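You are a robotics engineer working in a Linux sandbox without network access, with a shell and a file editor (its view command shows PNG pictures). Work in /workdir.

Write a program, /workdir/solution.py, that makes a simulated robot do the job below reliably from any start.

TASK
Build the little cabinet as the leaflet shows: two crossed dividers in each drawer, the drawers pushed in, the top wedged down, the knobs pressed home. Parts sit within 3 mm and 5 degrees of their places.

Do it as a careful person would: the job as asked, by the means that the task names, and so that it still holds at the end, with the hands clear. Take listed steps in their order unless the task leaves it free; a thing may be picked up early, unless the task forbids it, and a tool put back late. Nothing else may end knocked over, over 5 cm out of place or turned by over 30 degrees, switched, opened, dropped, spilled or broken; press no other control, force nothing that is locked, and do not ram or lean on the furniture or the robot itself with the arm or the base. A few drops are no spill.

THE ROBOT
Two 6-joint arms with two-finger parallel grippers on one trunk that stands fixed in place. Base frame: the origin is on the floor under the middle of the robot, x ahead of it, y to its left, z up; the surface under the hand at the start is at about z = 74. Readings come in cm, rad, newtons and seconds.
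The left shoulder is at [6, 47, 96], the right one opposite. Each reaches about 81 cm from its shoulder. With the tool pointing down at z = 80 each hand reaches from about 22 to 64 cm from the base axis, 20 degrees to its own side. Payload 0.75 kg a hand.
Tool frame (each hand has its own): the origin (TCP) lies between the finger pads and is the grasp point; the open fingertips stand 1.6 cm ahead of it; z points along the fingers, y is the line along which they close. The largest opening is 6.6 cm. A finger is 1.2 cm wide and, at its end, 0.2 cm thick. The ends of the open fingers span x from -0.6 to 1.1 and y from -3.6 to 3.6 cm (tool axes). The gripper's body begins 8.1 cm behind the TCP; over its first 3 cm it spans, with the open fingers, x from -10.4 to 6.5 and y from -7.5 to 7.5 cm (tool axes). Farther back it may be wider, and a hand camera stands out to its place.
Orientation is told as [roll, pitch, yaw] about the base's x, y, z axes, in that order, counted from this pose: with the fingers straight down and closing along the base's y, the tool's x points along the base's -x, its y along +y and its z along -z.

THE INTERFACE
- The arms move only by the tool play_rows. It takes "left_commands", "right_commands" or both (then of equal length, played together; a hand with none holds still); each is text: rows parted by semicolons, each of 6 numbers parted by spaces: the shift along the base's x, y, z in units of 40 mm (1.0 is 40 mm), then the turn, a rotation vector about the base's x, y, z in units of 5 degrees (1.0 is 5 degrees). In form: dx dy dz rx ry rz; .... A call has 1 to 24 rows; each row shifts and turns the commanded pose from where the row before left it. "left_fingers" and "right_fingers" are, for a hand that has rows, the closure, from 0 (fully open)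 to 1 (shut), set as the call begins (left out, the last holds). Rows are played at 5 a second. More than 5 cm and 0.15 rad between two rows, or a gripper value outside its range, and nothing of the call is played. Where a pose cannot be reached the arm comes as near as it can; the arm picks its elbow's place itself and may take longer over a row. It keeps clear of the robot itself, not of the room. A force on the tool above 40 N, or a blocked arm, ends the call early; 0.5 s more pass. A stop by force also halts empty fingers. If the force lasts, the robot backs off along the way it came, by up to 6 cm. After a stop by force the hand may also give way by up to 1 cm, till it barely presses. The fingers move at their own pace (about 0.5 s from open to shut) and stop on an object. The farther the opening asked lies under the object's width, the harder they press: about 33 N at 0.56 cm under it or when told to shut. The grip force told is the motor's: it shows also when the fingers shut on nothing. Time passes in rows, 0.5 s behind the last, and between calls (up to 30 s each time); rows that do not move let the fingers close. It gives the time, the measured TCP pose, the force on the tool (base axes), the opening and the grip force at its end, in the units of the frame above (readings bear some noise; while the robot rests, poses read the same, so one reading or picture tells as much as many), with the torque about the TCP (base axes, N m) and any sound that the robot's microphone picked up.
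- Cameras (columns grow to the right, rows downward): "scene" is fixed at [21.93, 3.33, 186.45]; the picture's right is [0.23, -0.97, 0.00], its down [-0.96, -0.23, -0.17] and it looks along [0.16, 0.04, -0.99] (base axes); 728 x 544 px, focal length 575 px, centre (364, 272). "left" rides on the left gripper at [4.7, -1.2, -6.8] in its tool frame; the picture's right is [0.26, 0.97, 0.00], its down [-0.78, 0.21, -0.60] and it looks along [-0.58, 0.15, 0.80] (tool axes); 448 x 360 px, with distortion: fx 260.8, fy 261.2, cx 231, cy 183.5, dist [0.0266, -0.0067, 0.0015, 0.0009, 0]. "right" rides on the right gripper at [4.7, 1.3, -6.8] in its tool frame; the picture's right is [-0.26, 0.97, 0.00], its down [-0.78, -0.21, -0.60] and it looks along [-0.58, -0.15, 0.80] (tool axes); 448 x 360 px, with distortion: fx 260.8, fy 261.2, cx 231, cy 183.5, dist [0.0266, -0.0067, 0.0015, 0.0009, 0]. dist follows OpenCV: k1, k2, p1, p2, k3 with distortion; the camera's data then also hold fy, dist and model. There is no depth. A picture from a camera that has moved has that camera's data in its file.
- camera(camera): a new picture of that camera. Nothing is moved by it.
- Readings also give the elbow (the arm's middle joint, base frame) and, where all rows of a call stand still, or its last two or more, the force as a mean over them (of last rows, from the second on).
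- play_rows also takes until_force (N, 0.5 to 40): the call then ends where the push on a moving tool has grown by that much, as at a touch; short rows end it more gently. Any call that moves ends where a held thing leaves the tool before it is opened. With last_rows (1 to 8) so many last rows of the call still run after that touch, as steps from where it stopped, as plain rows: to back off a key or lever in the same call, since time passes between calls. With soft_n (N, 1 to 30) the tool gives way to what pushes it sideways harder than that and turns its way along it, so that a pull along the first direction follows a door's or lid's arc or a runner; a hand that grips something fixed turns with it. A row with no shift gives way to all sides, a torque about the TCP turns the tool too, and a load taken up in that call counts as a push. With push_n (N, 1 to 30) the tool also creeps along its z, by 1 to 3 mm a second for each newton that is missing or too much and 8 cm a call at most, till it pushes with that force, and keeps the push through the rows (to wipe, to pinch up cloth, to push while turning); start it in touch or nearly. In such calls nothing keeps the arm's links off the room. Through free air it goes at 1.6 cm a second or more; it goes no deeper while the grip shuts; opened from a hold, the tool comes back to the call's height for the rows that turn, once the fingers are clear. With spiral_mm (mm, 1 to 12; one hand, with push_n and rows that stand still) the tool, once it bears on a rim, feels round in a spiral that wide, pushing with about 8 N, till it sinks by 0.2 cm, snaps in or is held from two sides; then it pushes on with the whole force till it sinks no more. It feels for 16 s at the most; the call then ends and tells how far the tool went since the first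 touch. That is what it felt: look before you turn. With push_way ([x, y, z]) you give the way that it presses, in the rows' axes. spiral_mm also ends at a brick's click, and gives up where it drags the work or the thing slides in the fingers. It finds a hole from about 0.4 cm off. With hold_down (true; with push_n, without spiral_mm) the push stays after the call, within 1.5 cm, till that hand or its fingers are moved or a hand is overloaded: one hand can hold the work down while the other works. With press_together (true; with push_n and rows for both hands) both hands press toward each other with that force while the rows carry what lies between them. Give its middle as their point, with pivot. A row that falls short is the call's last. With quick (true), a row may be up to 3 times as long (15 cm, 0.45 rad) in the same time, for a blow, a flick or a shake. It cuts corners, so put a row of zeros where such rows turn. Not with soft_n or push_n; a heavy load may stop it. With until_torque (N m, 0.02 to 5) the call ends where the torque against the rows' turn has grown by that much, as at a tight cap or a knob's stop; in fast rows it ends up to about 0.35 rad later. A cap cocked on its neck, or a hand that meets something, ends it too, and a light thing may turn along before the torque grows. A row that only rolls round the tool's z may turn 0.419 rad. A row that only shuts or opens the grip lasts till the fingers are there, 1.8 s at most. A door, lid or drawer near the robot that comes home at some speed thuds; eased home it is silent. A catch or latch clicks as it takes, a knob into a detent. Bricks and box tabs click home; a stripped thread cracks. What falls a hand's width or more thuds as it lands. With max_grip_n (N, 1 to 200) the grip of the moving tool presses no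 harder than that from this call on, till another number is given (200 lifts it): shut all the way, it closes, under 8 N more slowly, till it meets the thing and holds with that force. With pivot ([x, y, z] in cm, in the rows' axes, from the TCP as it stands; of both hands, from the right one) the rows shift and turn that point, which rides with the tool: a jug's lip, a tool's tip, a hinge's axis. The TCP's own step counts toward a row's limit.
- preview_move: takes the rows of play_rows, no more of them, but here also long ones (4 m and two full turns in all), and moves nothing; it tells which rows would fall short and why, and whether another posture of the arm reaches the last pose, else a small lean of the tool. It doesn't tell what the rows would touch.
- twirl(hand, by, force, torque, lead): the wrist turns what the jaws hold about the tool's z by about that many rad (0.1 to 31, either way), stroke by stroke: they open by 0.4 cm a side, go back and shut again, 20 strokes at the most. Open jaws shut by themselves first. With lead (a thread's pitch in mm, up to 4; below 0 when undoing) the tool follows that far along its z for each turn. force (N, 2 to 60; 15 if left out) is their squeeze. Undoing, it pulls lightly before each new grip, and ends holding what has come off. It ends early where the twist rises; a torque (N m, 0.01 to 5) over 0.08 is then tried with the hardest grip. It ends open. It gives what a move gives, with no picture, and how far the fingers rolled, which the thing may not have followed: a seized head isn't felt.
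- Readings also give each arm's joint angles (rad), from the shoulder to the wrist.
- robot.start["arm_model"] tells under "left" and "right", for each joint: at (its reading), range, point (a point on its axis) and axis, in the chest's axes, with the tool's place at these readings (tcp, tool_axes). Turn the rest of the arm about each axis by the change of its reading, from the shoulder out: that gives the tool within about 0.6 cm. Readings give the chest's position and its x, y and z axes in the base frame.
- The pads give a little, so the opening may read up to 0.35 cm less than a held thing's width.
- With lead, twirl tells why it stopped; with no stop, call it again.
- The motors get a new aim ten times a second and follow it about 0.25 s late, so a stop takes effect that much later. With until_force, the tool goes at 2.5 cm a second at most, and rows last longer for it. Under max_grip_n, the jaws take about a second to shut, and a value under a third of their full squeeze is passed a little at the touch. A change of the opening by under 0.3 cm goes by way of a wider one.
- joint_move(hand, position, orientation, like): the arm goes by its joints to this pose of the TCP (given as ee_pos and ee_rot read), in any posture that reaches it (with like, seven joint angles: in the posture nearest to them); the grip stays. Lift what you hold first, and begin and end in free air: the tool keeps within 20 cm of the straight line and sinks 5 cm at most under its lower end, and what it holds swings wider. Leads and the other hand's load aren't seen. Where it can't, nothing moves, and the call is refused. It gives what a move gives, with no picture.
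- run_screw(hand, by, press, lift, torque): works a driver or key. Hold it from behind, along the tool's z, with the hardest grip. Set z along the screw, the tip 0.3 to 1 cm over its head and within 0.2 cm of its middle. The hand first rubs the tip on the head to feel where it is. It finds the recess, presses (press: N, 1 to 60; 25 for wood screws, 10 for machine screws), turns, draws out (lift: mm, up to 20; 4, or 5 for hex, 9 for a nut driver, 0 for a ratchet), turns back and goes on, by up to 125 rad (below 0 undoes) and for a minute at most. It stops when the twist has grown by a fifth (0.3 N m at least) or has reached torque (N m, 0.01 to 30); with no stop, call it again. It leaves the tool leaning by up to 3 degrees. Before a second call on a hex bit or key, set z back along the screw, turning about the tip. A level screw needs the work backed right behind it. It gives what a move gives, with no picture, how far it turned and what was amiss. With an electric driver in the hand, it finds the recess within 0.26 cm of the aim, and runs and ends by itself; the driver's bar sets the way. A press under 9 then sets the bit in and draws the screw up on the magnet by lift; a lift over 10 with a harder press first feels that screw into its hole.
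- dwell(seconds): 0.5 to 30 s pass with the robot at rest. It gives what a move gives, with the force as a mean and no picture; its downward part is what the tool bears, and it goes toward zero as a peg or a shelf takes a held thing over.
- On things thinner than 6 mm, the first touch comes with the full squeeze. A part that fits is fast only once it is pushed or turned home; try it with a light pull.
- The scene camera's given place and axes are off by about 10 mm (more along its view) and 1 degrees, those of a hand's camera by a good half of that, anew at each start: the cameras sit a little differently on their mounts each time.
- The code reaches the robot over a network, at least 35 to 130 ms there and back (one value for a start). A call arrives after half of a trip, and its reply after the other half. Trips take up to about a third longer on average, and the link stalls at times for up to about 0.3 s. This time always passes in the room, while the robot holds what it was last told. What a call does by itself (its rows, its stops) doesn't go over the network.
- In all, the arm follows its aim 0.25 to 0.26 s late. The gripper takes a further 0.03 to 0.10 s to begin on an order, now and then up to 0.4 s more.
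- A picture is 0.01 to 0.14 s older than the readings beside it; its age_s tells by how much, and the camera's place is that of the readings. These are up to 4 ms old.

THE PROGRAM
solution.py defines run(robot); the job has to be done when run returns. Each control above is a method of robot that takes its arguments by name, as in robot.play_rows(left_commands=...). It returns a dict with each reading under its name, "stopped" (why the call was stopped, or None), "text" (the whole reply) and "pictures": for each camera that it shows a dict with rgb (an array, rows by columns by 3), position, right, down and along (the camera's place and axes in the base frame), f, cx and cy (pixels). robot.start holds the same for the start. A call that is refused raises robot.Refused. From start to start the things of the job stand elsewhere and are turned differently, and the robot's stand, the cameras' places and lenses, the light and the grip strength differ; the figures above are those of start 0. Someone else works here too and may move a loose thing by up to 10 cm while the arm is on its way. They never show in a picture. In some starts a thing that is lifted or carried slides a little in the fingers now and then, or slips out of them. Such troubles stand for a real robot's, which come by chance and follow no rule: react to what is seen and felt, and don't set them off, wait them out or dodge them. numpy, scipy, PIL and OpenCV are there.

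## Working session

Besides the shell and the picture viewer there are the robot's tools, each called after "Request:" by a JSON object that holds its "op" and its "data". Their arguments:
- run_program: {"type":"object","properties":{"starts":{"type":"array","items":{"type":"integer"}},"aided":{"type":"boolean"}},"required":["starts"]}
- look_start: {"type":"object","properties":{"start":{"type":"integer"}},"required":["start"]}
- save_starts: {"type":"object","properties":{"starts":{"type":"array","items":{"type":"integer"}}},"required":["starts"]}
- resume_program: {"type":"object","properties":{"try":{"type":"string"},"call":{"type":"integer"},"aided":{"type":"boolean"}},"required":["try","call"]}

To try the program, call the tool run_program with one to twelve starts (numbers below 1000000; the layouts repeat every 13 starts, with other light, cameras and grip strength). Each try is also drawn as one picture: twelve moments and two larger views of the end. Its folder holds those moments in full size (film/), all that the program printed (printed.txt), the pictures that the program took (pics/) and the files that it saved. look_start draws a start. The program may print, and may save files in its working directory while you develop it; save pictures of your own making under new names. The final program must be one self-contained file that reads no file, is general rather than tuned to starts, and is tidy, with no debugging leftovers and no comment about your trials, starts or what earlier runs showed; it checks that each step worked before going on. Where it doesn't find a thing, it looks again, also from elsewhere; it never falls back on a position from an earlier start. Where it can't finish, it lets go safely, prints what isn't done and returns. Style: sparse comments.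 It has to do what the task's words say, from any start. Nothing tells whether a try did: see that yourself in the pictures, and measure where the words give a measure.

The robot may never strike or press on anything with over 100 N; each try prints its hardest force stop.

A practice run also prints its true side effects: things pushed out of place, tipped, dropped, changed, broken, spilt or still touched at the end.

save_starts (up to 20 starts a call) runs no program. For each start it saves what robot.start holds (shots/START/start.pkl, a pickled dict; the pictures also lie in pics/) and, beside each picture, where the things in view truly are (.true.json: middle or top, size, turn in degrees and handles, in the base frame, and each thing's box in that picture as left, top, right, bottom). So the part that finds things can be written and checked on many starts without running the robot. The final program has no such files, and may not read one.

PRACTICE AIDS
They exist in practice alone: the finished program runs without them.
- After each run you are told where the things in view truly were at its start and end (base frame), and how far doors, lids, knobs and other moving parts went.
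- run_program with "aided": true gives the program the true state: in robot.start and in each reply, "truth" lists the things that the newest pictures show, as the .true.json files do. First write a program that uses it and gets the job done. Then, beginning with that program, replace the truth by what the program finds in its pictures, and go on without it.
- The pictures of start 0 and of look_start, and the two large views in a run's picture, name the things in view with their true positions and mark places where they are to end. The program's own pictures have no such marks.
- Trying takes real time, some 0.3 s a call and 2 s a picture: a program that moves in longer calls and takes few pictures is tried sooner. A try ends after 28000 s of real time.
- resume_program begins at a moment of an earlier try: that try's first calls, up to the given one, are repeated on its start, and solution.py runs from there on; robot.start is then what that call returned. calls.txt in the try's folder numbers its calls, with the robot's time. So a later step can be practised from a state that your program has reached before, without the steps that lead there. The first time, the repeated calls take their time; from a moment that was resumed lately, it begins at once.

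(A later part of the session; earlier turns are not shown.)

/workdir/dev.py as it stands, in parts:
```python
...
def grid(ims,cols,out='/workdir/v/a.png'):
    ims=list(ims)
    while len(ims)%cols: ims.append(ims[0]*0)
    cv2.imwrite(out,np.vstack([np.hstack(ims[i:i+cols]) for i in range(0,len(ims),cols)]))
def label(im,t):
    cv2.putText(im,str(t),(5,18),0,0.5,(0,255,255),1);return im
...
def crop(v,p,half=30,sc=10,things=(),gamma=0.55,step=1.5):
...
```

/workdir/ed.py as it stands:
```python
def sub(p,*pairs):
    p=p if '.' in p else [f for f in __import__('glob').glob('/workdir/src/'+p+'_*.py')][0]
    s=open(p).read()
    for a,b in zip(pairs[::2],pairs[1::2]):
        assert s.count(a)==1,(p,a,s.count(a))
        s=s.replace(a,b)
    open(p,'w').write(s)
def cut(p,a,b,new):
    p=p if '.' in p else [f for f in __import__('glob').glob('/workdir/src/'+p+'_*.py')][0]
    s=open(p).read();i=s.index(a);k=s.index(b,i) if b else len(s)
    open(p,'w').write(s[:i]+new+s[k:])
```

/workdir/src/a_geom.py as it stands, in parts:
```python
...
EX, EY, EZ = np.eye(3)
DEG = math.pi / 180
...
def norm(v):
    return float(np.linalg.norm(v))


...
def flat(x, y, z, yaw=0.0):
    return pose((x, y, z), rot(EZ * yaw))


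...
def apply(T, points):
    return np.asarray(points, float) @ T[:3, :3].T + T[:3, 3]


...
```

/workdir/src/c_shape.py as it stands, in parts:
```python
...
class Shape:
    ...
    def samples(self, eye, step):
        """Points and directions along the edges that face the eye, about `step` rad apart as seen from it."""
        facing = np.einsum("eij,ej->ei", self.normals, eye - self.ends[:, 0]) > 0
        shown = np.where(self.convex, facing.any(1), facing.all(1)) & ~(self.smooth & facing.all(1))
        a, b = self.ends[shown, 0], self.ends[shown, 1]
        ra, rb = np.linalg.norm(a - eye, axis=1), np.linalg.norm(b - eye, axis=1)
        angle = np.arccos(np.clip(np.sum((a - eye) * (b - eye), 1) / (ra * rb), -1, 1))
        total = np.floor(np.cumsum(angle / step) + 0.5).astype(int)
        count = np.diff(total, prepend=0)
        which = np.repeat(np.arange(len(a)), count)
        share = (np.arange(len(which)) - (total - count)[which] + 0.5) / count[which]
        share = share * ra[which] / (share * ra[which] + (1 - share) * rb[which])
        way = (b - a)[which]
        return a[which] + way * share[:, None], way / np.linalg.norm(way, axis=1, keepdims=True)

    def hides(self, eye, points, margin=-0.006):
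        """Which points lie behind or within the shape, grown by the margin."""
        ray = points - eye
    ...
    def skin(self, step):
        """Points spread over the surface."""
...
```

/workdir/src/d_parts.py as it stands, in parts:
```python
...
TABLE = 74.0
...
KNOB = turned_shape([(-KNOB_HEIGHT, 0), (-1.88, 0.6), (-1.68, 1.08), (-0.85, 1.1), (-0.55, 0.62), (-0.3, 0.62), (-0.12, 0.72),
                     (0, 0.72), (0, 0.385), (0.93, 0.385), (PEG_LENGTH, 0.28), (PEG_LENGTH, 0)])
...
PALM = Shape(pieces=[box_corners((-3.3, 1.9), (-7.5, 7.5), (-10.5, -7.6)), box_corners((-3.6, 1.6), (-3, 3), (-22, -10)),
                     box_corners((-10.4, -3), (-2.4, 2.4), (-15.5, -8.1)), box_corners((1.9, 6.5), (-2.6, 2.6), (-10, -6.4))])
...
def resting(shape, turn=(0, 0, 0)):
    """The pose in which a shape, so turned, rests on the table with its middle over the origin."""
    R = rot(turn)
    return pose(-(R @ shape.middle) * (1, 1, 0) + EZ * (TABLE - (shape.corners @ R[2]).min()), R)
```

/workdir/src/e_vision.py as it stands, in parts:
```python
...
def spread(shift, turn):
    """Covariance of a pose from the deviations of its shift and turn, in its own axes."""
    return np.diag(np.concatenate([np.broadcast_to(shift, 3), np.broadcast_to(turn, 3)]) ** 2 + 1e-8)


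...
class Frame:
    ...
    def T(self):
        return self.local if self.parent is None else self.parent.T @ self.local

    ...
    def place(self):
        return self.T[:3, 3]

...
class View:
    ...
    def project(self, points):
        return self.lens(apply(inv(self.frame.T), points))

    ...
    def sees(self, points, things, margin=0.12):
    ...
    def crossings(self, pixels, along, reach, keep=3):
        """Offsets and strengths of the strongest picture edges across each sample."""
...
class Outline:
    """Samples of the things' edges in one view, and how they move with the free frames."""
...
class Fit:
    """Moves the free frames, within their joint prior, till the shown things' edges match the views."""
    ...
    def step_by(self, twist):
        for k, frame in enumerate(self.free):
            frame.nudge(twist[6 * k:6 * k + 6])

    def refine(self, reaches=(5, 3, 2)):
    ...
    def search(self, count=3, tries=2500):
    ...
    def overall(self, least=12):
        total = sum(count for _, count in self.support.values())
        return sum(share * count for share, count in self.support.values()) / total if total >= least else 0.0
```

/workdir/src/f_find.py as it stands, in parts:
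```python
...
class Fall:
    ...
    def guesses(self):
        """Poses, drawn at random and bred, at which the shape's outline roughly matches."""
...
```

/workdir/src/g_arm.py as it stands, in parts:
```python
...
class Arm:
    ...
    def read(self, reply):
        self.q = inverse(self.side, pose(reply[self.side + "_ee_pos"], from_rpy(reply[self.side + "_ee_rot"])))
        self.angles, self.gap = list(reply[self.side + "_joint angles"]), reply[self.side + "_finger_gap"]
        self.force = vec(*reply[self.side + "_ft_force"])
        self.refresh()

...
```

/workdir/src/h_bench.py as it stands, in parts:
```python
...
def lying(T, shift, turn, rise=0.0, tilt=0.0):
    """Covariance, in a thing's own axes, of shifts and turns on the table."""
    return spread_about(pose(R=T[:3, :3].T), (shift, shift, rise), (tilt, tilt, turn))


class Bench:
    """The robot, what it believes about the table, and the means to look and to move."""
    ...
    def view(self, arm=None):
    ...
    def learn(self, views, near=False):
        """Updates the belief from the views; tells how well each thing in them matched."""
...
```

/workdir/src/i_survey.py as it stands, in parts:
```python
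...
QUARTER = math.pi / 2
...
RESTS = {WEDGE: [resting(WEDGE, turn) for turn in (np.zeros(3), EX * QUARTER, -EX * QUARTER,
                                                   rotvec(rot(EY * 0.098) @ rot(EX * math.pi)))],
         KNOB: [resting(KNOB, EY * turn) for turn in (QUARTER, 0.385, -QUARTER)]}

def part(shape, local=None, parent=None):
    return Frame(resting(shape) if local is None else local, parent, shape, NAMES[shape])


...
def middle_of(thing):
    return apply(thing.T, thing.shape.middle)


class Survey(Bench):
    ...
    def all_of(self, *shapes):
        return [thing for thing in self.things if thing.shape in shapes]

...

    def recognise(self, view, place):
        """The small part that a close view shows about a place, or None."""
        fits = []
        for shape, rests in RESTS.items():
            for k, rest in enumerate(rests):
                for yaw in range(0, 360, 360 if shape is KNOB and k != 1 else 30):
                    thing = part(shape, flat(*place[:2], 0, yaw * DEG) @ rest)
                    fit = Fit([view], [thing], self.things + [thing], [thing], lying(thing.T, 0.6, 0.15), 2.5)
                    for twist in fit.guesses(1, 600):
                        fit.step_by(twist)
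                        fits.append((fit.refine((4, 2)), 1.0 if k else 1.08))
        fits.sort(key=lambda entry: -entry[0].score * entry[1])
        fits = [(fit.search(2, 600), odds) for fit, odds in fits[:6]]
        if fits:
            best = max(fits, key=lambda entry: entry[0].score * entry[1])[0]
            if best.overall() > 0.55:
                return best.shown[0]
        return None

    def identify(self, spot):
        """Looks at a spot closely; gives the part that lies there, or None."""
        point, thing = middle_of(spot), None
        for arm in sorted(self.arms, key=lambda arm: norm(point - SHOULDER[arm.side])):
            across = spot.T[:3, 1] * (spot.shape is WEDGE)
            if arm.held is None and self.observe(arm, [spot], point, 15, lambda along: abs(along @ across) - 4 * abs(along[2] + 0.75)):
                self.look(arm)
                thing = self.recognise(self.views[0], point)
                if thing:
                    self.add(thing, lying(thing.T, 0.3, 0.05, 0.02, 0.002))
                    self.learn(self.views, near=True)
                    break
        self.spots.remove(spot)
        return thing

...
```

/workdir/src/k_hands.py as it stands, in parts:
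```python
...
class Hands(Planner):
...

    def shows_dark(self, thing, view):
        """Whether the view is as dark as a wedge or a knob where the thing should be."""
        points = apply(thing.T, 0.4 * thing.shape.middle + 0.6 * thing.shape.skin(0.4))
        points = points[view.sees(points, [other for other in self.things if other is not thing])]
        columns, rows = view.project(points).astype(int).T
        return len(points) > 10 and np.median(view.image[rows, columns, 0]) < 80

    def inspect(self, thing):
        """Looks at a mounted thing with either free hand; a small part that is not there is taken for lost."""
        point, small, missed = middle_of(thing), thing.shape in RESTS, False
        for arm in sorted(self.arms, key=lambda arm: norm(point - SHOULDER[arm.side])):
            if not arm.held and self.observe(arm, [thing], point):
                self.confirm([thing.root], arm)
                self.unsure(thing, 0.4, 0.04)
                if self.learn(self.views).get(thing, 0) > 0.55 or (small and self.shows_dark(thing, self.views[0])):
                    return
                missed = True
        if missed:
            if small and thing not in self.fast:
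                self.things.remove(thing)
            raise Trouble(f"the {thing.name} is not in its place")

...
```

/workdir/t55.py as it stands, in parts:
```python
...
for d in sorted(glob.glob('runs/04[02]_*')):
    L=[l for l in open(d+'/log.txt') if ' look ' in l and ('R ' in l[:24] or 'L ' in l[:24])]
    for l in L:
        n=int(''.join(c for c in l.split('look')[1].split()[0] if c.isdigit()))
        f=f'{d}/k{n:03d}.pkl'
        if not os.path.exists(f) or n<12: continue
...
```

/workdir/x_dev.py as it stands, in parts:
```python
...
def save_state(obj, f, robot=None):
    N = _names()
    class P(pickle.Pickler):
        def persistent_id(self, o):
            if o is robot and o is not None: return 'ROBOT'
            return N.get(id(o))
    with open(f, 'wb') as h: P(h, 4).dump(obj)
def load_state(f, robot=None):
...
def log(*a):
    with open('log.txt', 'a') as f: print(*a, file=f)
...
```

View /workdir/v/a.png

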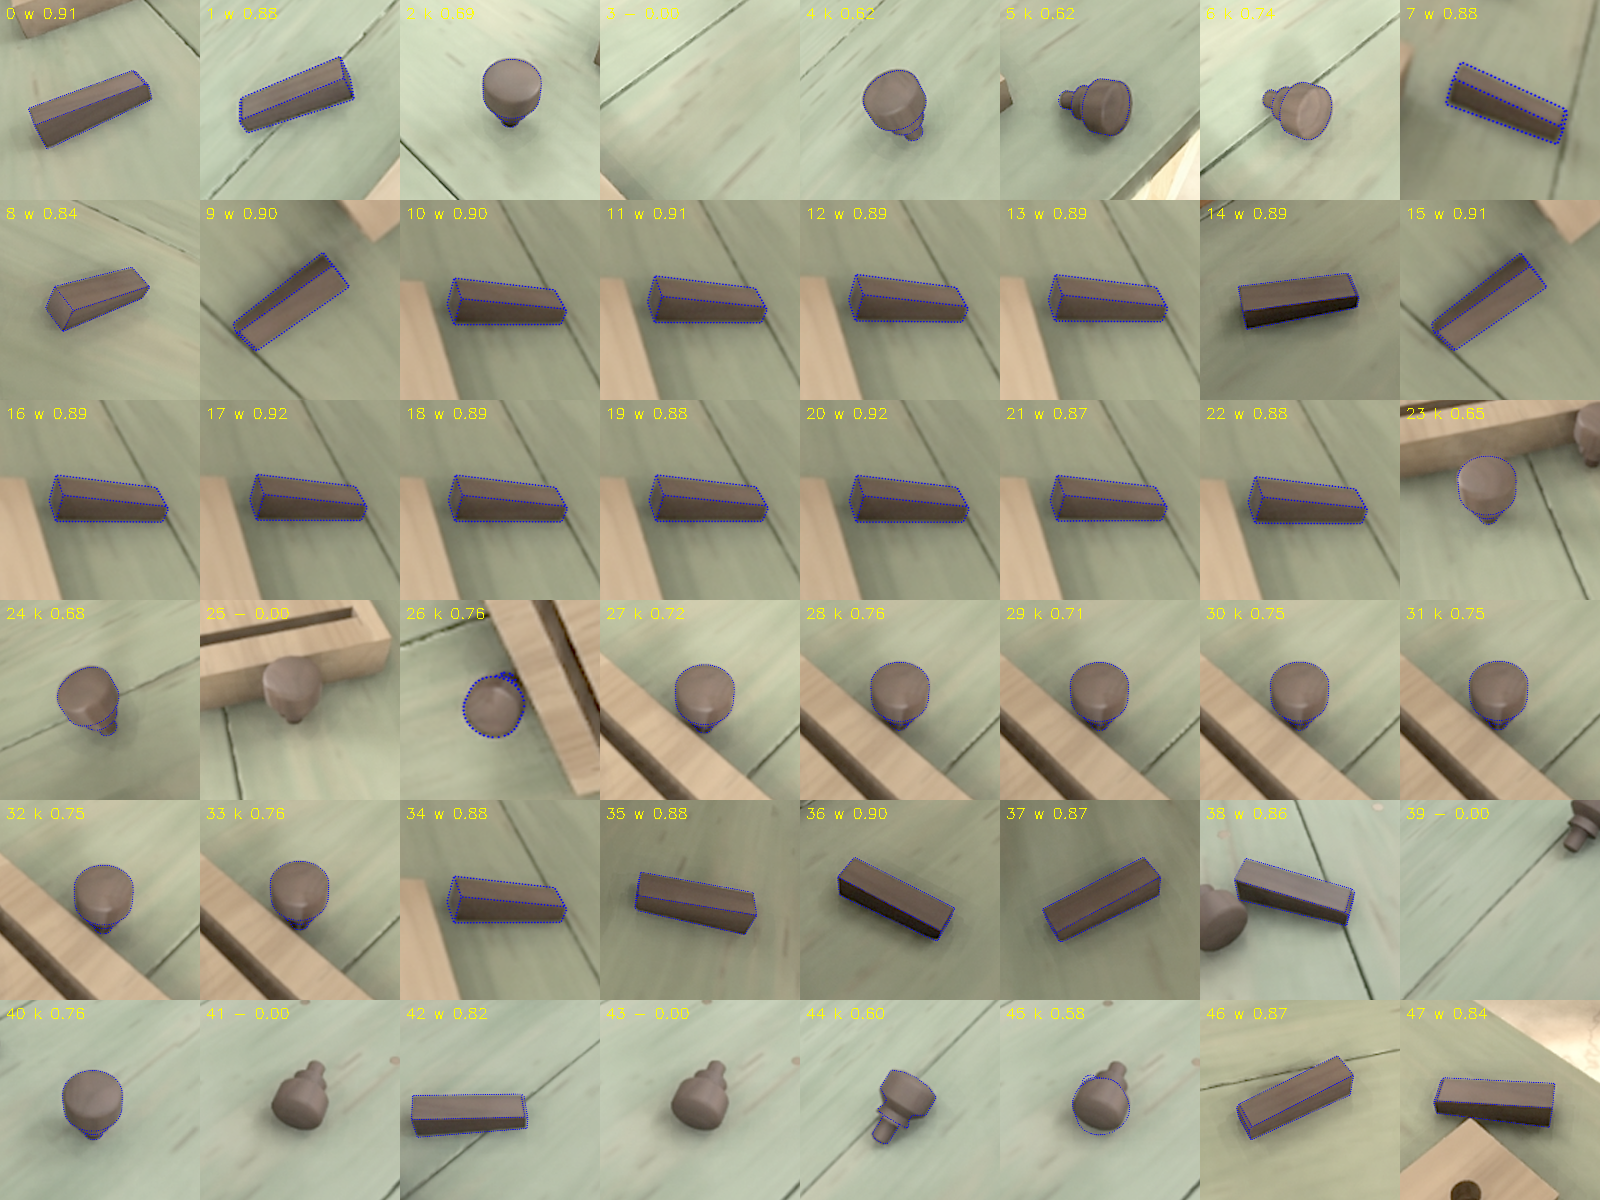

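View /workdir/v/b.png

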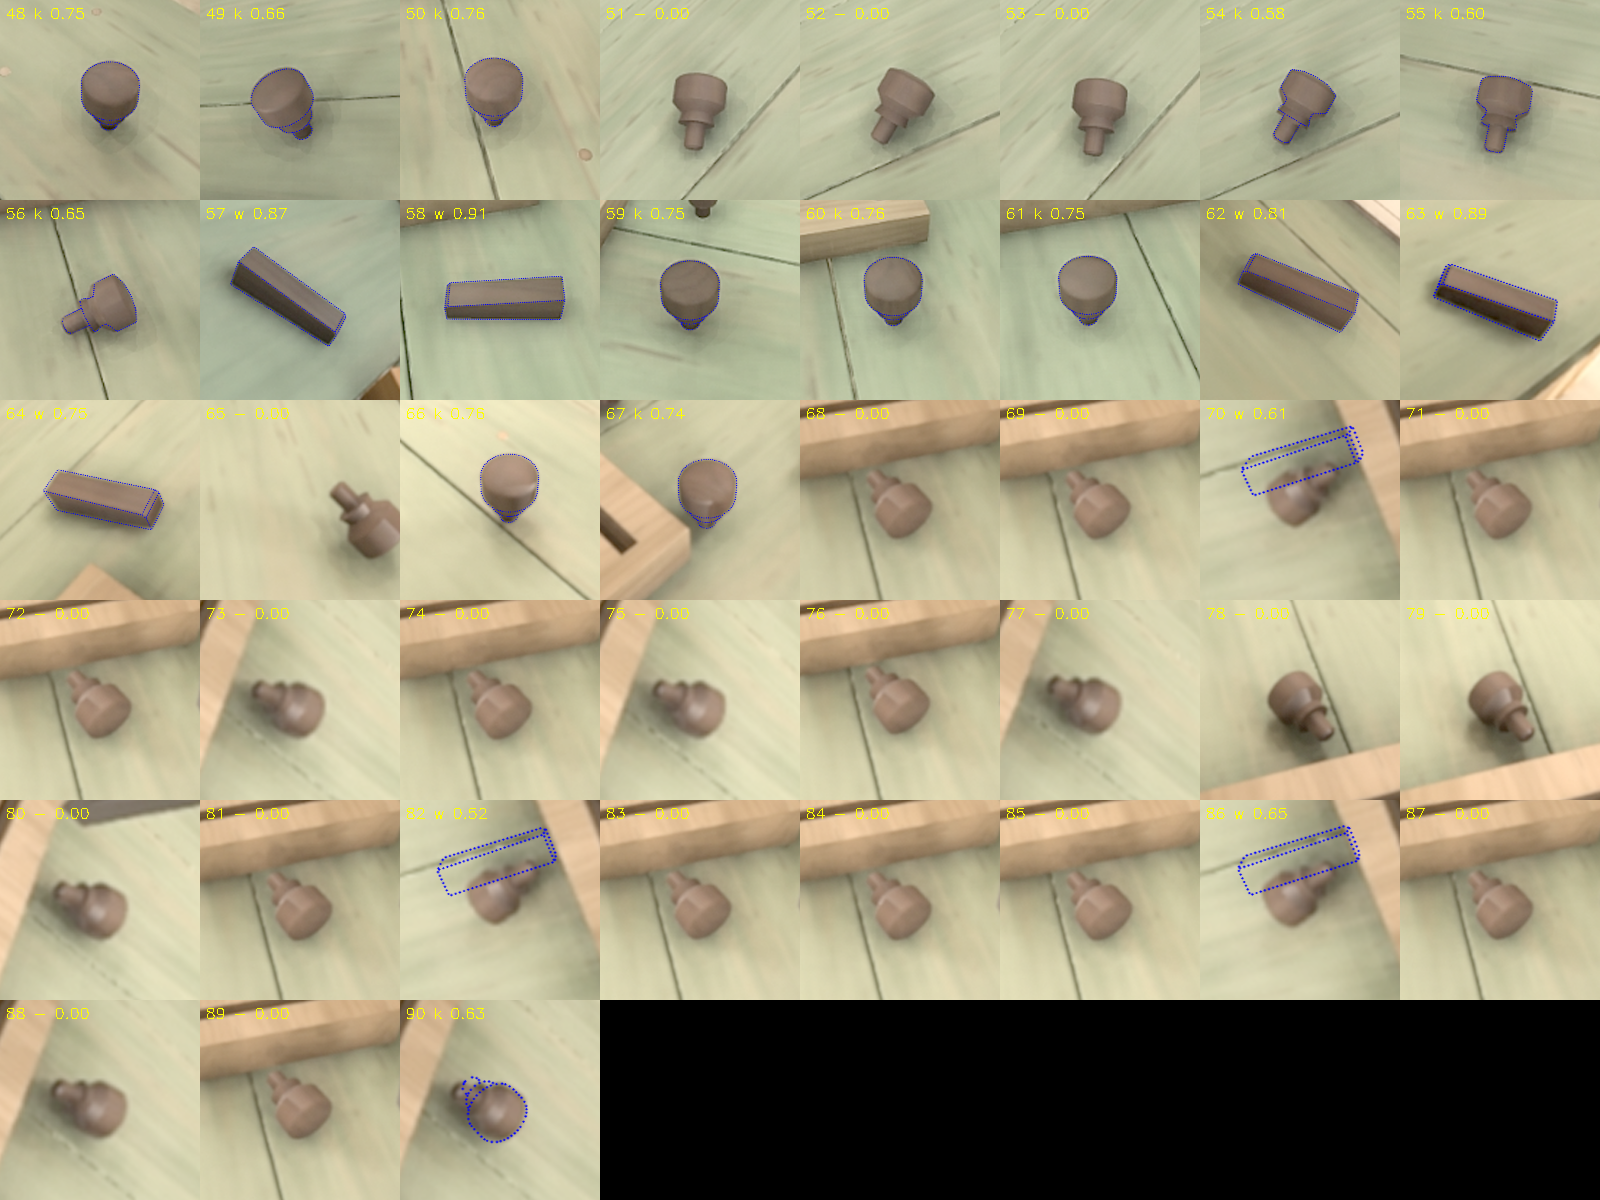

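```bash
cd /workdir; cat > t57.py <<'E'
exec(open('/workdir/dev.py').read())
S=pickle.load(open('spots.pkl','rb'));ims=[];R=[]
for i in (5,6,41,44,51,52,55,56,68,78,4,49):
    f,name,p=S[i]
    m=load_state(f);v=m.views[0];Bench.learn(m,m.views);res=[]
    for tilt in ((0,0.2,0.385) if i not in (4,49) else (QUARTER,)):
        for yaw in range(0,360,30 if tilt<1 else 360):
            th=part(KNOB,flat(*p[:2],0,yaw*DEG)@resting(KNOB,EY*tilt))
            fit=Fit([v],[th],m.things+[th],[th],lying(th.T,0.6,0.2,0.05,0.1),2.5).search(2,600)
            res.append((fit.score,fit.overall(),th))
    s,ov,th=max(res,key=lambda r:r[0])
    print(i,'%.1f %.2f'%(s,ov),'tilt %.3f'%math.asin(-th.T[2,0]),'low %.2f'%(apply(th.T,KNOB.corners)[:,2].min()-TABLE))
    h=int(2.2*v.focal[0]/norm(p-v.frame.place));R.append((v,th.T,m.things))
    ims.append(label(cv2.resize(crop(v,middle_of(th),h,8,[th]),(380,380)),i))
grid(ims,4)
save_state(R,'knobviews.pkl')
E
time python t57.py
```

```text
5 33.4 0.74 tilt 0.409 low 0.14
6 41.7 0.86 tilt 0.392 low 0.17
41 31.3 0.72 tilt 0.085 low 0.02
44 33.9 0.79 tilt 0.146 low -0.03
51 35.0 0.77 tilt 0.219 low 0.02
52 35.9 0.81 tilt 0.121 low 0.07
55 36.0 0.78 tilt 0.209 low 0.01
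56 33.5 0.76 tilt 0.039 low 0.03
68 30.7 0.70 tilt 0.177 low -0.01
78 31.8 0.73 tilt -0.047 low -0.04
4 27.1 0.63 tilt 1.556 low -0.01
49 31.3 0.69 tilt 1.553 low -0.01
real	0m19.713s
user	0m19.888s
sys	0m0.300s
```

View /workdir/v/a.png

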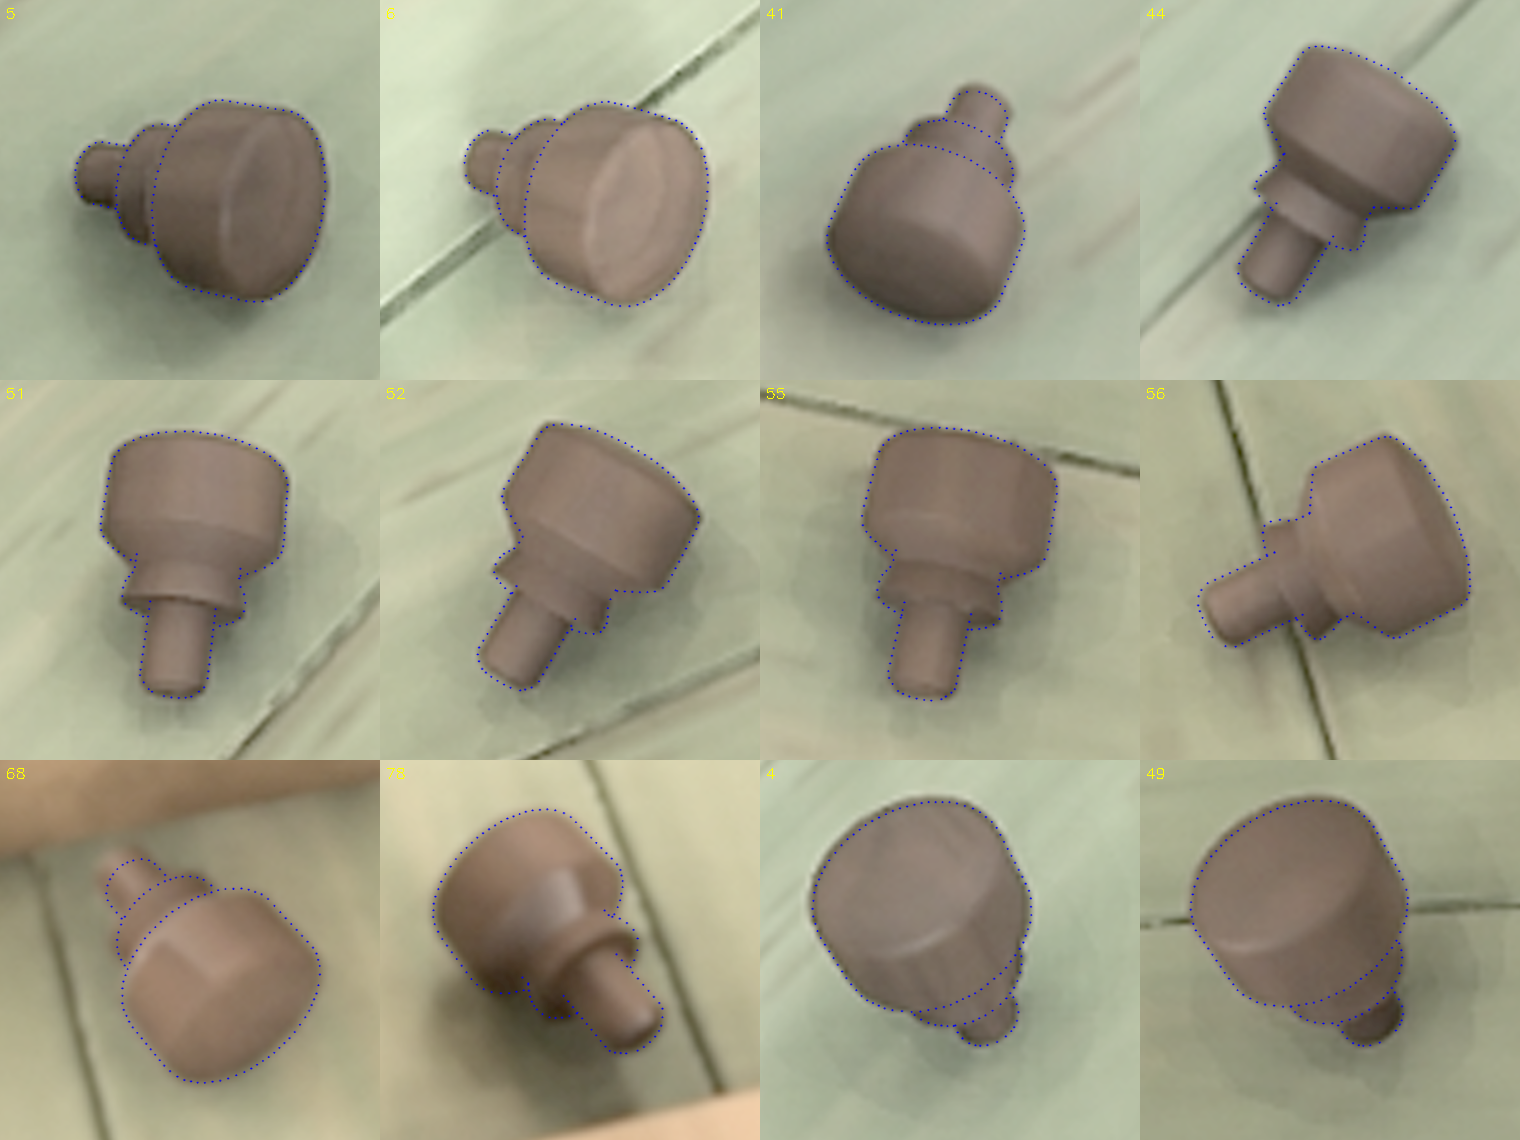

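```bash
cd /workdir; cp -r src src_bak_0830; cat > e7.py <<'E'
from ed import *
sub('c', '''        way = (b - a)[which]
        return a[which] + way * share[:, None], way / np.linalg.norm(way, axis=1, keepdims=True)
''', '''        way = (b - a)[which]
        points, ways = a[which] + way * share[:, None], way / np.linalg.norm(way, axis=1, keepdims=True)
        outer = ~self.hides(eye, 2 * points - eye, -0.03) if self.smooth.any() else slice(None)
        return points[outer], ways[outer]
''')
sub('i', '''         KNOB: [resting(KNOB, EY * turn) for turn in (QUARTER, 0.385, -QUARTER)]}''',
 '''         KNOB: [resting(KNOB, EY * turn) for turn in (QUARTER, 0, 0.385, -QUARTER)]}''')
cut('i', '    def recognise(self', '    def identify(self', '''    def darkness(self, thing, view):
        """The share of a small part's place in the view that is as dark as such a part."""
        points = apply(thing.T, 0.4 * thing.shape.middle + 0.6 * thing.shape.skin(0.4))
        points = points[view.sees(points, [other for other in self.things if other is not thing])]
        columns, rows = view.project(points).astype(int).T
        return np.mean(view.image[rows, columns, 1] < 75) if len(points) > 10 else 0.0

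    def recognise(self, view, place):
        """The small part that a close view shows about a place, or None."""
        def merit(fit, odds):
            return fit.score * odds * self.darkness(fit.shown[0], view)
        fits = []
        for shape, rests in RESTS.items():
            for k, rest in enumerate(rests):
                for yaw in range(0, 360, 360 if abs(rest[2, 0]) > 0.9 else 30):
                    thing = part(shape, flat(*place[:2], 0, yaw * DEG) @ rest)
                    fit = Fit([view], [thing], self.things + [thing], [thing], lying(thing.T, 0.6, 0.15, 0.05, 0.015), 2.5)
                    for twist in fit.guesses(1, 600):
                        fit.step_by(twist)
                        fits.append((fit.refine((4, 2)), 1.0 if k else 1.08))
        fits.sort(key=lambda entry: -merit(*entry))
        fits = [(fit.search(2, 600), odds) for fit, odds in fits[:6]]
        if fits:
            best = max(fits, key=lambda entry: merit(*entry))[0]
            if best.overall() > 0.6 and self.darkness(best.shown[0], view) > 0.7:
                return best.shown[0]
        return None

''')
cut('k', '    def shows_dark(self', '    def inspect(self', '')
sub('k', '(small and self.shows_dark(thing, self.views[0]))', '(small and self.darkness(thing, self.views[0]) > 0.5)')
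E
python e7.py; cat > t56.py <<'E'
exec(open('/workdir/dev.py').read())
S=pickle.load(open('spots.pkl','rb'));ims=[];R=[]
half=int(sys.argv[1])
I=[i for i in range(len(S)) if i not in (11,12,13,16,17,18,19,20,21,22,28,29,30,31,32,71,72,74,76,81,83,84,85,87,75,77)]
for i in I[half::2]:
    f,name,p=S[i]
    m=load_state(f);v=m.views[0];Bench.learn(m,m.views);t=time.time()
    th=m.recognise(v,p)
    h=int(4*v.focal[0]/norm(p-v.frame.place))
    im=cv2.resize(crop(v,p,h,4,[th] if th else []),(200,200))
    ov=Fit([v],[th],m.things+[th],[th],spread(0.001,0.0001),2.5).refine((2,)).overall() if th else 0
    if th:
        pts=apply(th.T,0.4*th.shape.middle+0.6*th.shape.skin(0.4));c,r=v.project(pts).astype(int).T
        print(i,th.name,'%.2f'%ov,np.percentile(v.image[r,c,1],(50,90)).round(),th.T[2,:3].round(2))
    ims.append(label(im,'%d %s %.2f %.2f'%(i,th.name[0] if th else '-',ov,m.darkness(th,v) if th else 0)))
print(time.time()-t)
grid(ims,7,f'/workdir/v/{"ab"[half]}.png')
E
export OMP_NUM_THREADS=1 OPENBLAS_NUM_THREADS=1; (python t56.py 0 > o0.txt &) ; time python t56.py 1 > o1.txt; sleep 5; cat o0.txt o1.txt | sort -n | awk '{printf "%s | ", $0} END{print ""}' | sed 's/  */ /g'
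```

```text
0 wedge 0.92 [31. 58.] [0. 0. 1.] | 1 wedge 0.88 [40. 47.] [ 0. -0. 1.] | 1.989269495010376 | 2 knob 0.80 [43. 58.] [-1. 0. 0.] | 2.3904781341552734 | 4 knob 0.73 [41. 54.] [-1. 0. -0.] | 5 knob 0.69 [31. 37.] [-0.37 -0. 0.93] | 6 knob 0.78 [52. 62.] [-0.38 0. 0.93] | 7 wedge 0.89 [27. 54.] [-0. -0. 1.] | 8 wedge 0.85 [49. 54.] [-0. -0. 1.] | 9 wedge 0.92 [48. 53.] [-0. -0. 1.] | 10 wedge 0.90 [27. 46.] [ 0. -0. 1.] | 14 wedge 0.89 [48. 55.] [-0. -0. 1.] | 15 wedge 0.91 [47. 52.] [ 0. -0. 1.] | 23 knob 0.74 [49. 65.] [-1. -0. 0.] | 24 knob 0.75 [48. 60.] [-1. -0. -0.] | 26 knob 0.79 [56. 67.] [-1. -0. -0.] | 27 knob 0.82 [50. 57.] [-1. -0. -0.] | 33 knob 0.79 [49. 57.] [-1. -0. 0.] | 34 wedge 0.88 [28. 47.] [-0. -0. 1.] | 35 wedge 0.89 [40. 50.] [-0.1 -0. -1. ] | 36 wedge 0.90 [45. 49.] [-0.1 0. -1. ] | 37 wedge 0.88 [40. 45.] [-0.1 -0. -0.99] | 38 wedge 0.87 [55. 59.] [ 0. -0. 1.] | 40 knob 0.88 [45. 58.] [-1. 0. 0.] | 41 knob 0.81 [48. 59.] [-0. -0. 1.] | 42 wedge 0.83 [48. 57.] [-0. 0. 1.] | 43 knob 0.76 [49. 59.] [-0. -0. 1.] | 44 knob 0.72 [40. 50.] [-0. 0. 1.] | 45 knob 0.80 [48. 59.] [-0. -0. 1.] | 46 wedge 0.88 [40. 44.] [ 0. -0.01 1. ] | 47 wedge 0.86 [57. 64.] [-0. 0. 1.] | 48 knob 0.87 [39. 56.] [-1. 0. 0.] | 49 knob 0.74 [38. 54.] [-1. -0. 0.] | 50 knob 0.88 [45. 56.] [-1. 0. 0.] | 51 knob 0.65 [46. 57.] [-0. 0. 1.] | 52 knob 0.69 [44. 52.] [0. 0. 1.] | 53 knob 0.62 [47. 58.] [-0.38 -0. 0.93] | 54 knob 0.69 [46. 52.] [-0. 0. 1.] | 55 knob 0.60 [45. 50.] [-0.38 0. 0.93] | 56 knob 0.78 [47. 56.] [ 0. -0. 1.] | 57 wedge 0.89 [45. 59.] [-0. 0. 1.] | 58 wedge 0.92 [53. 59.] [-0. -0. 1.] | 59 knob 0.86 [43. 48.] [-1. -0. -0.] | 60 knob 0.87 [45. 56.] [-1. -0. 0.] | 61 knob 0.87 [48. 62.] [-1. -0. 0.] | 62 wedge 0.82 [38. 47.] [ 0. -0. 1.] | 63 wedge 0.90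 [46. 58.] [-0. -0. 1.] | 64 wedge 0.77 [50. 56.] [ 0. -0. 1.] | 66 knob 0.93 [39. 56.] [-1. -0. -0.] | 67 knob 0.84 [50. 59.] [-1. 0. -0.] | 68 knob 0.66 [51. 63.] [-0. -0. 1.] | 69 knob 0.64 [52. 62.] [-0. 0. 1.] | 70 wedge 0.59 [40. 51.] [ 0. -1. 0.] | 73 knob 0.78 [44. 64.] [0. 0. 1.] | 78 knob 0.70 [36. 56.] [0. 0. 1.] | 79 knob 0.71 [37. 57.] [0. 0. 1.] | 82 wedge 0.59 [67. 98.] [-0. -0. 1.] | 88 knob 0.71 [42. 62.] [0. 0. 1.] | 89 knob 0.72 [54. 63.] [-0. 0. 1.] | 90 knob 0.76 [43. 63.] [0. 0. 1.] | 
real	1m20.515s
user	1m19.391s
sys	0m0.153s
```

View /workdir/v/a.png

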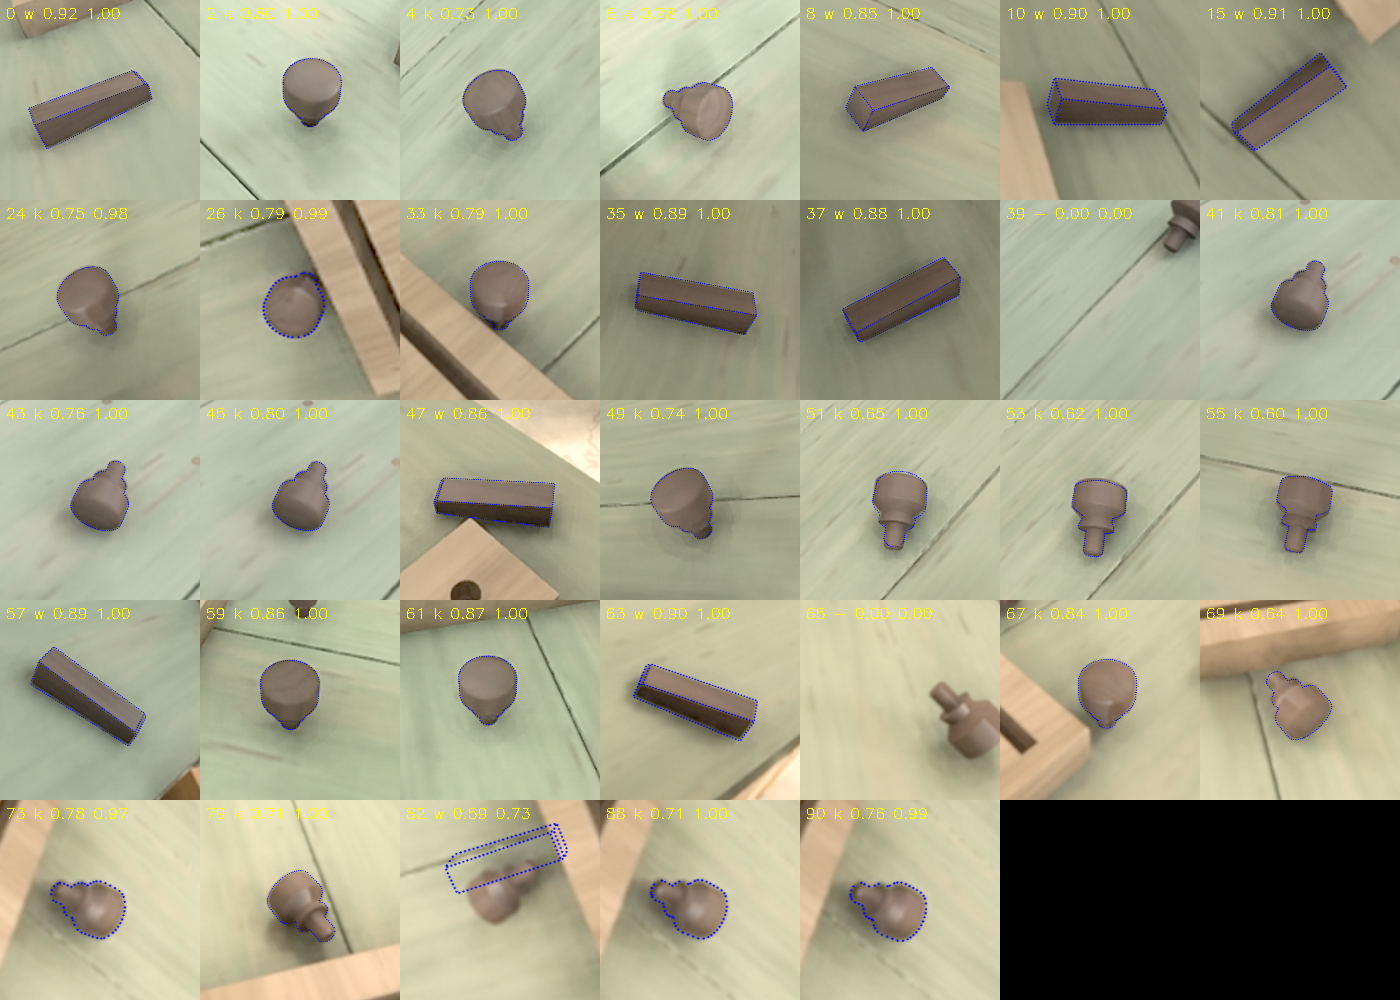

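View /workdir/v/b.png

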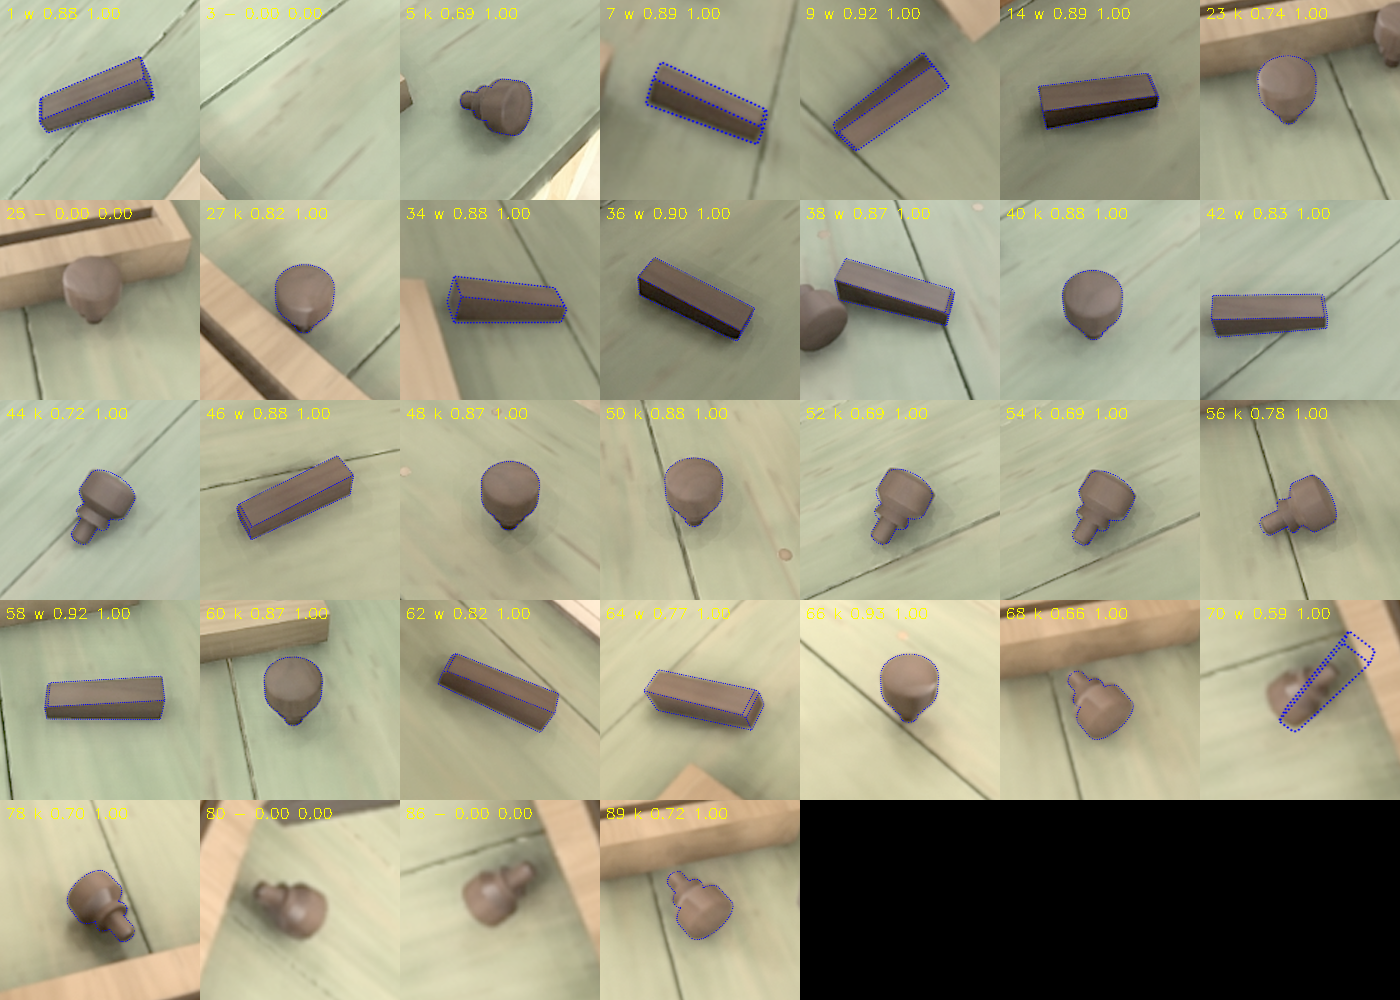

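```bash
cd /workdir; cat > e7.py <<'E'
from ed import *
cut('i', '''        if fits:
            best = max(''', '    def identify(self', '''        for fit, _ in sorted(fits, key=lambda entry: -merit(*entry)):
            thing, = fit.shown
            if fit.overall() > (0.55 if thing.shape is KNOB else 0.68) and self.darkness(thing, view) > 0.7:
                return thing
        return None

''')
E
python e7.py; cat > t58.py <<'E'
exec(open('/workdir/dev.py').read())
for d in sys.argv[1:]:
    L=open(d+'/log.txt').read(); L=L[L.index('===== knob0'):]; out=[]
    for l in L.splitlines():
        if ' look ' not in l or 'S ' in l[:24]: continue
        n=int(''.join(c for c in l.split('look')[1].split()[0] if c.isdigit()))
        m=load_state(f'{d}/k{n:03d}.pkl'); ks=[k for k in m.all_of(KNOB) if k.parent is None or k.parent.shape is PALM]
        if not ks: continue
        r=Bench.learn(m,m.views)
        out+=['%d%s %.2f'%(n,'h' if k.parent else 't',r[k]) for k in ks if k in r]
    print(d,' '.join(out))
E
export OMP_NUM_THREADS=1 OPENBLAS_NUM_THREADS=1; (python t58.py runs/042_start{31,30,37} > o0.txt &); python t58.py runs/042_start{33,41,36}; sleep 8; cat o0.txt
```

```text
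runs/042_start33 185t 0.93 186h 0.94 187h 0.95 188h 0.97 189h 0.83 190h 0.88 200t 0.67 203t 0.55 204t 0.00 205t 0.00
runs/042_start41 214t 0.94 215t 0.78 216h 0.92 217h 0.91 218h 0.95 219h 0.77 220h 0.88 221h 0.90 231t 0.85 232t 0.59 233h 0.52 235h 0.74 236h 0.77 237h 0.26 238h 0.65 239h 0.59 240h 0.58 350t 0.68 351t 0.26 352t 0.31 353t 0.35 354t 0.36
runs/042_start36 189t 0.82 190t 0.64 191h 0.76 192h 0.78 193h 0.77 194h 0.24 195h 0.66 196h 0.59 204t 0.73 205t 0.00 206t 0.00 207t 0.00 208t 0.00 211t 0.87 212t 0.83 213h 0.83 214h 0.88 215h 0.86 216h 0.22 217h 0.70 218h 0.64 239t 0.63 242t 0.59 245t 0.67 246t 0.58 247h 0.67 248h 0.71 249h 0.67 250h 0.09 251h 0.64 252h 0.55 253h 0.58
```

```bash
cd /workdir; cat o0.txt; cat > t59.py <<'E'
exec(open('/workdir/dev.py').read())
ims=[]
for a in sys.argv[1:]:
    m=load_state(a); r=Bench.learn(m,m.views); v=m.views[-1]
    ks=[t for t in m.things if t.shape is KNOB and (t.parent is None or t.parent.shape is PALM)]
    k=min(ks,key=lambda k:norm(v.project(middle_of(k))-v.centre))
    h=int(2.2*v.focal[0]/norm(middle_of(k)-v.frame.place))+4
    o=Outline(v,[k],m.things,(),2.5); off,st=v.crossings(o.pixels,o.along,2)
    i=np.abs(off).argmin(1); off=off[np.arange(len(i)),i]; st=st[np.arange(len(i)),i]
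    print(a[-14:],'%.2f'%r.get(k,-1),len(off),'weak %.2f'%np.mean(st<5),'off',np.percentile(np.abs(off[st>4]),(25,50,75,90)))
    ims.append(label(cv2.resize(crop(v,middle_of(k),h,8,[k]),(360,360)),a[-14:]))
grid(ims,4)
E
python t59.py runs/042_start41/k{232,233,239,240}.pkl runs/042_start36/k{196,246,252,253}.pkl runs/042_start31/k{271,278}.pkl runs/042_start33/k203.pkl runs/042_start36/k242.pkl
```

```text
runs/042_start31 229t 0.78 230t 0.88 231h 0.88 232h 0.93 233h 0.93 234h 0.33 235h 0.78 236h 0.79 237h 0.43 246t 0.69 247t 0.75 248h 0.78 249h 0.85 250h 0.87 251h 0.88 252h 0.38 253h 0.66 254h 0.73 263t 0.84 264t 0.44 265t 0.52 266t 0.50 267t 0.50 270t 0.80 271t 0.56 272t 0.56 273t 0.51 274t 0.56 277t 0.83 278t 0.53 279t 0.53 280t 0.52 281t 0.53 284t 0.88 285t 0.53 286t 0.54 287t 0.50 288t 0.55 291t 0.84 292t 0.54 293t 0.52 294t 0.52 295t 0.52 298t 0.83 299t 0.54 300t 0.53 301t 0.51 302t 0.53 305t 0.85 306t 0.55 307t 0.54 308t 0.54 309t 0.53 312t 0.84 313t 0.52 314t 0.52 315t 0.52 316t 0.54
runs/042_start30 193t 0.86 194t 0.86 195h 0.92 196h 0.95 197h 0.96 198h 0.46 199h 0.74 200h 0.83 201h 0.86 212t 0.71 213t 0.60 214t 0.68 215t 0.73 216h 0.62 217t 0.68 218h 0.72 219h 0.68 220h 0.59 221h 0.17 222h 0.66 223h 0.50 241t 0.68 244t 0.81 245t 0.58 246h 0.61 247h 0.67 248h 0.67 249h 0.39 250h 0.57 251h 0.57
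runs/042_start37 191t 0.88 192t 0.91 193h 0.87 194h 0.95 195h 0.96 196h 0.46 197h 0.80 198h 0.79 199h 0.55 206t 0.85 207t 0.89 208h 0.95 209h 0.94 210h 0.92 211h 0.49 212h 0.74 213h 0.79 214h 0.60 221t 0.88 222t 0.77 223h 0.74 224h 0.83 225h 0.79 226h 0.28 227h 0.71 228h 0.69 229h 0.60
art41/k232.pkl 0.59 67 weak 0.25 off [0.17 0.4  0.74 2.05]
art41/k233.pkl 0.52 72 weak 0.19 off [0.13 0.3  0.85 1.56]
art41/k239.pkl 0.59 81 weak 0.19 off [0.18 0.33 1.01 1.62]
art41/k240.pkl 0.58 82 weak 0.17 off [0.24 0.57 1.21 1.49]
art36/k196.pkl 0.59 83 weak 0.12 off [0.15 0.5  1.03 1.43]
art36/k246.pkl 0.58 70 weak 0.31 off [0.12 0.25 0.59 0.97]
art36/k252.pkl 0.55 82 weak 0.11 off [0.17 0.48 0.72 0.98]
art36/k253.pkl 0.58 83 weak 0.10 off [0.08 0.4  0.61 0.98]
art31/k271.pkl 0.56 60 weak 0.27 off [0.19 0.64 0.85 1.06]
art31/k278.pkl 0.53 60 weak 0.23 off [0.25 0.7  0.92 1.04]
art33/k203.pkl 0.55 54 weak 0.17 off [0.15 0.42 0.96 1.36]
art36/k242.pkl 0.59 65 weak 0.20 off [0.23 0.45 0.94 1.34]
```

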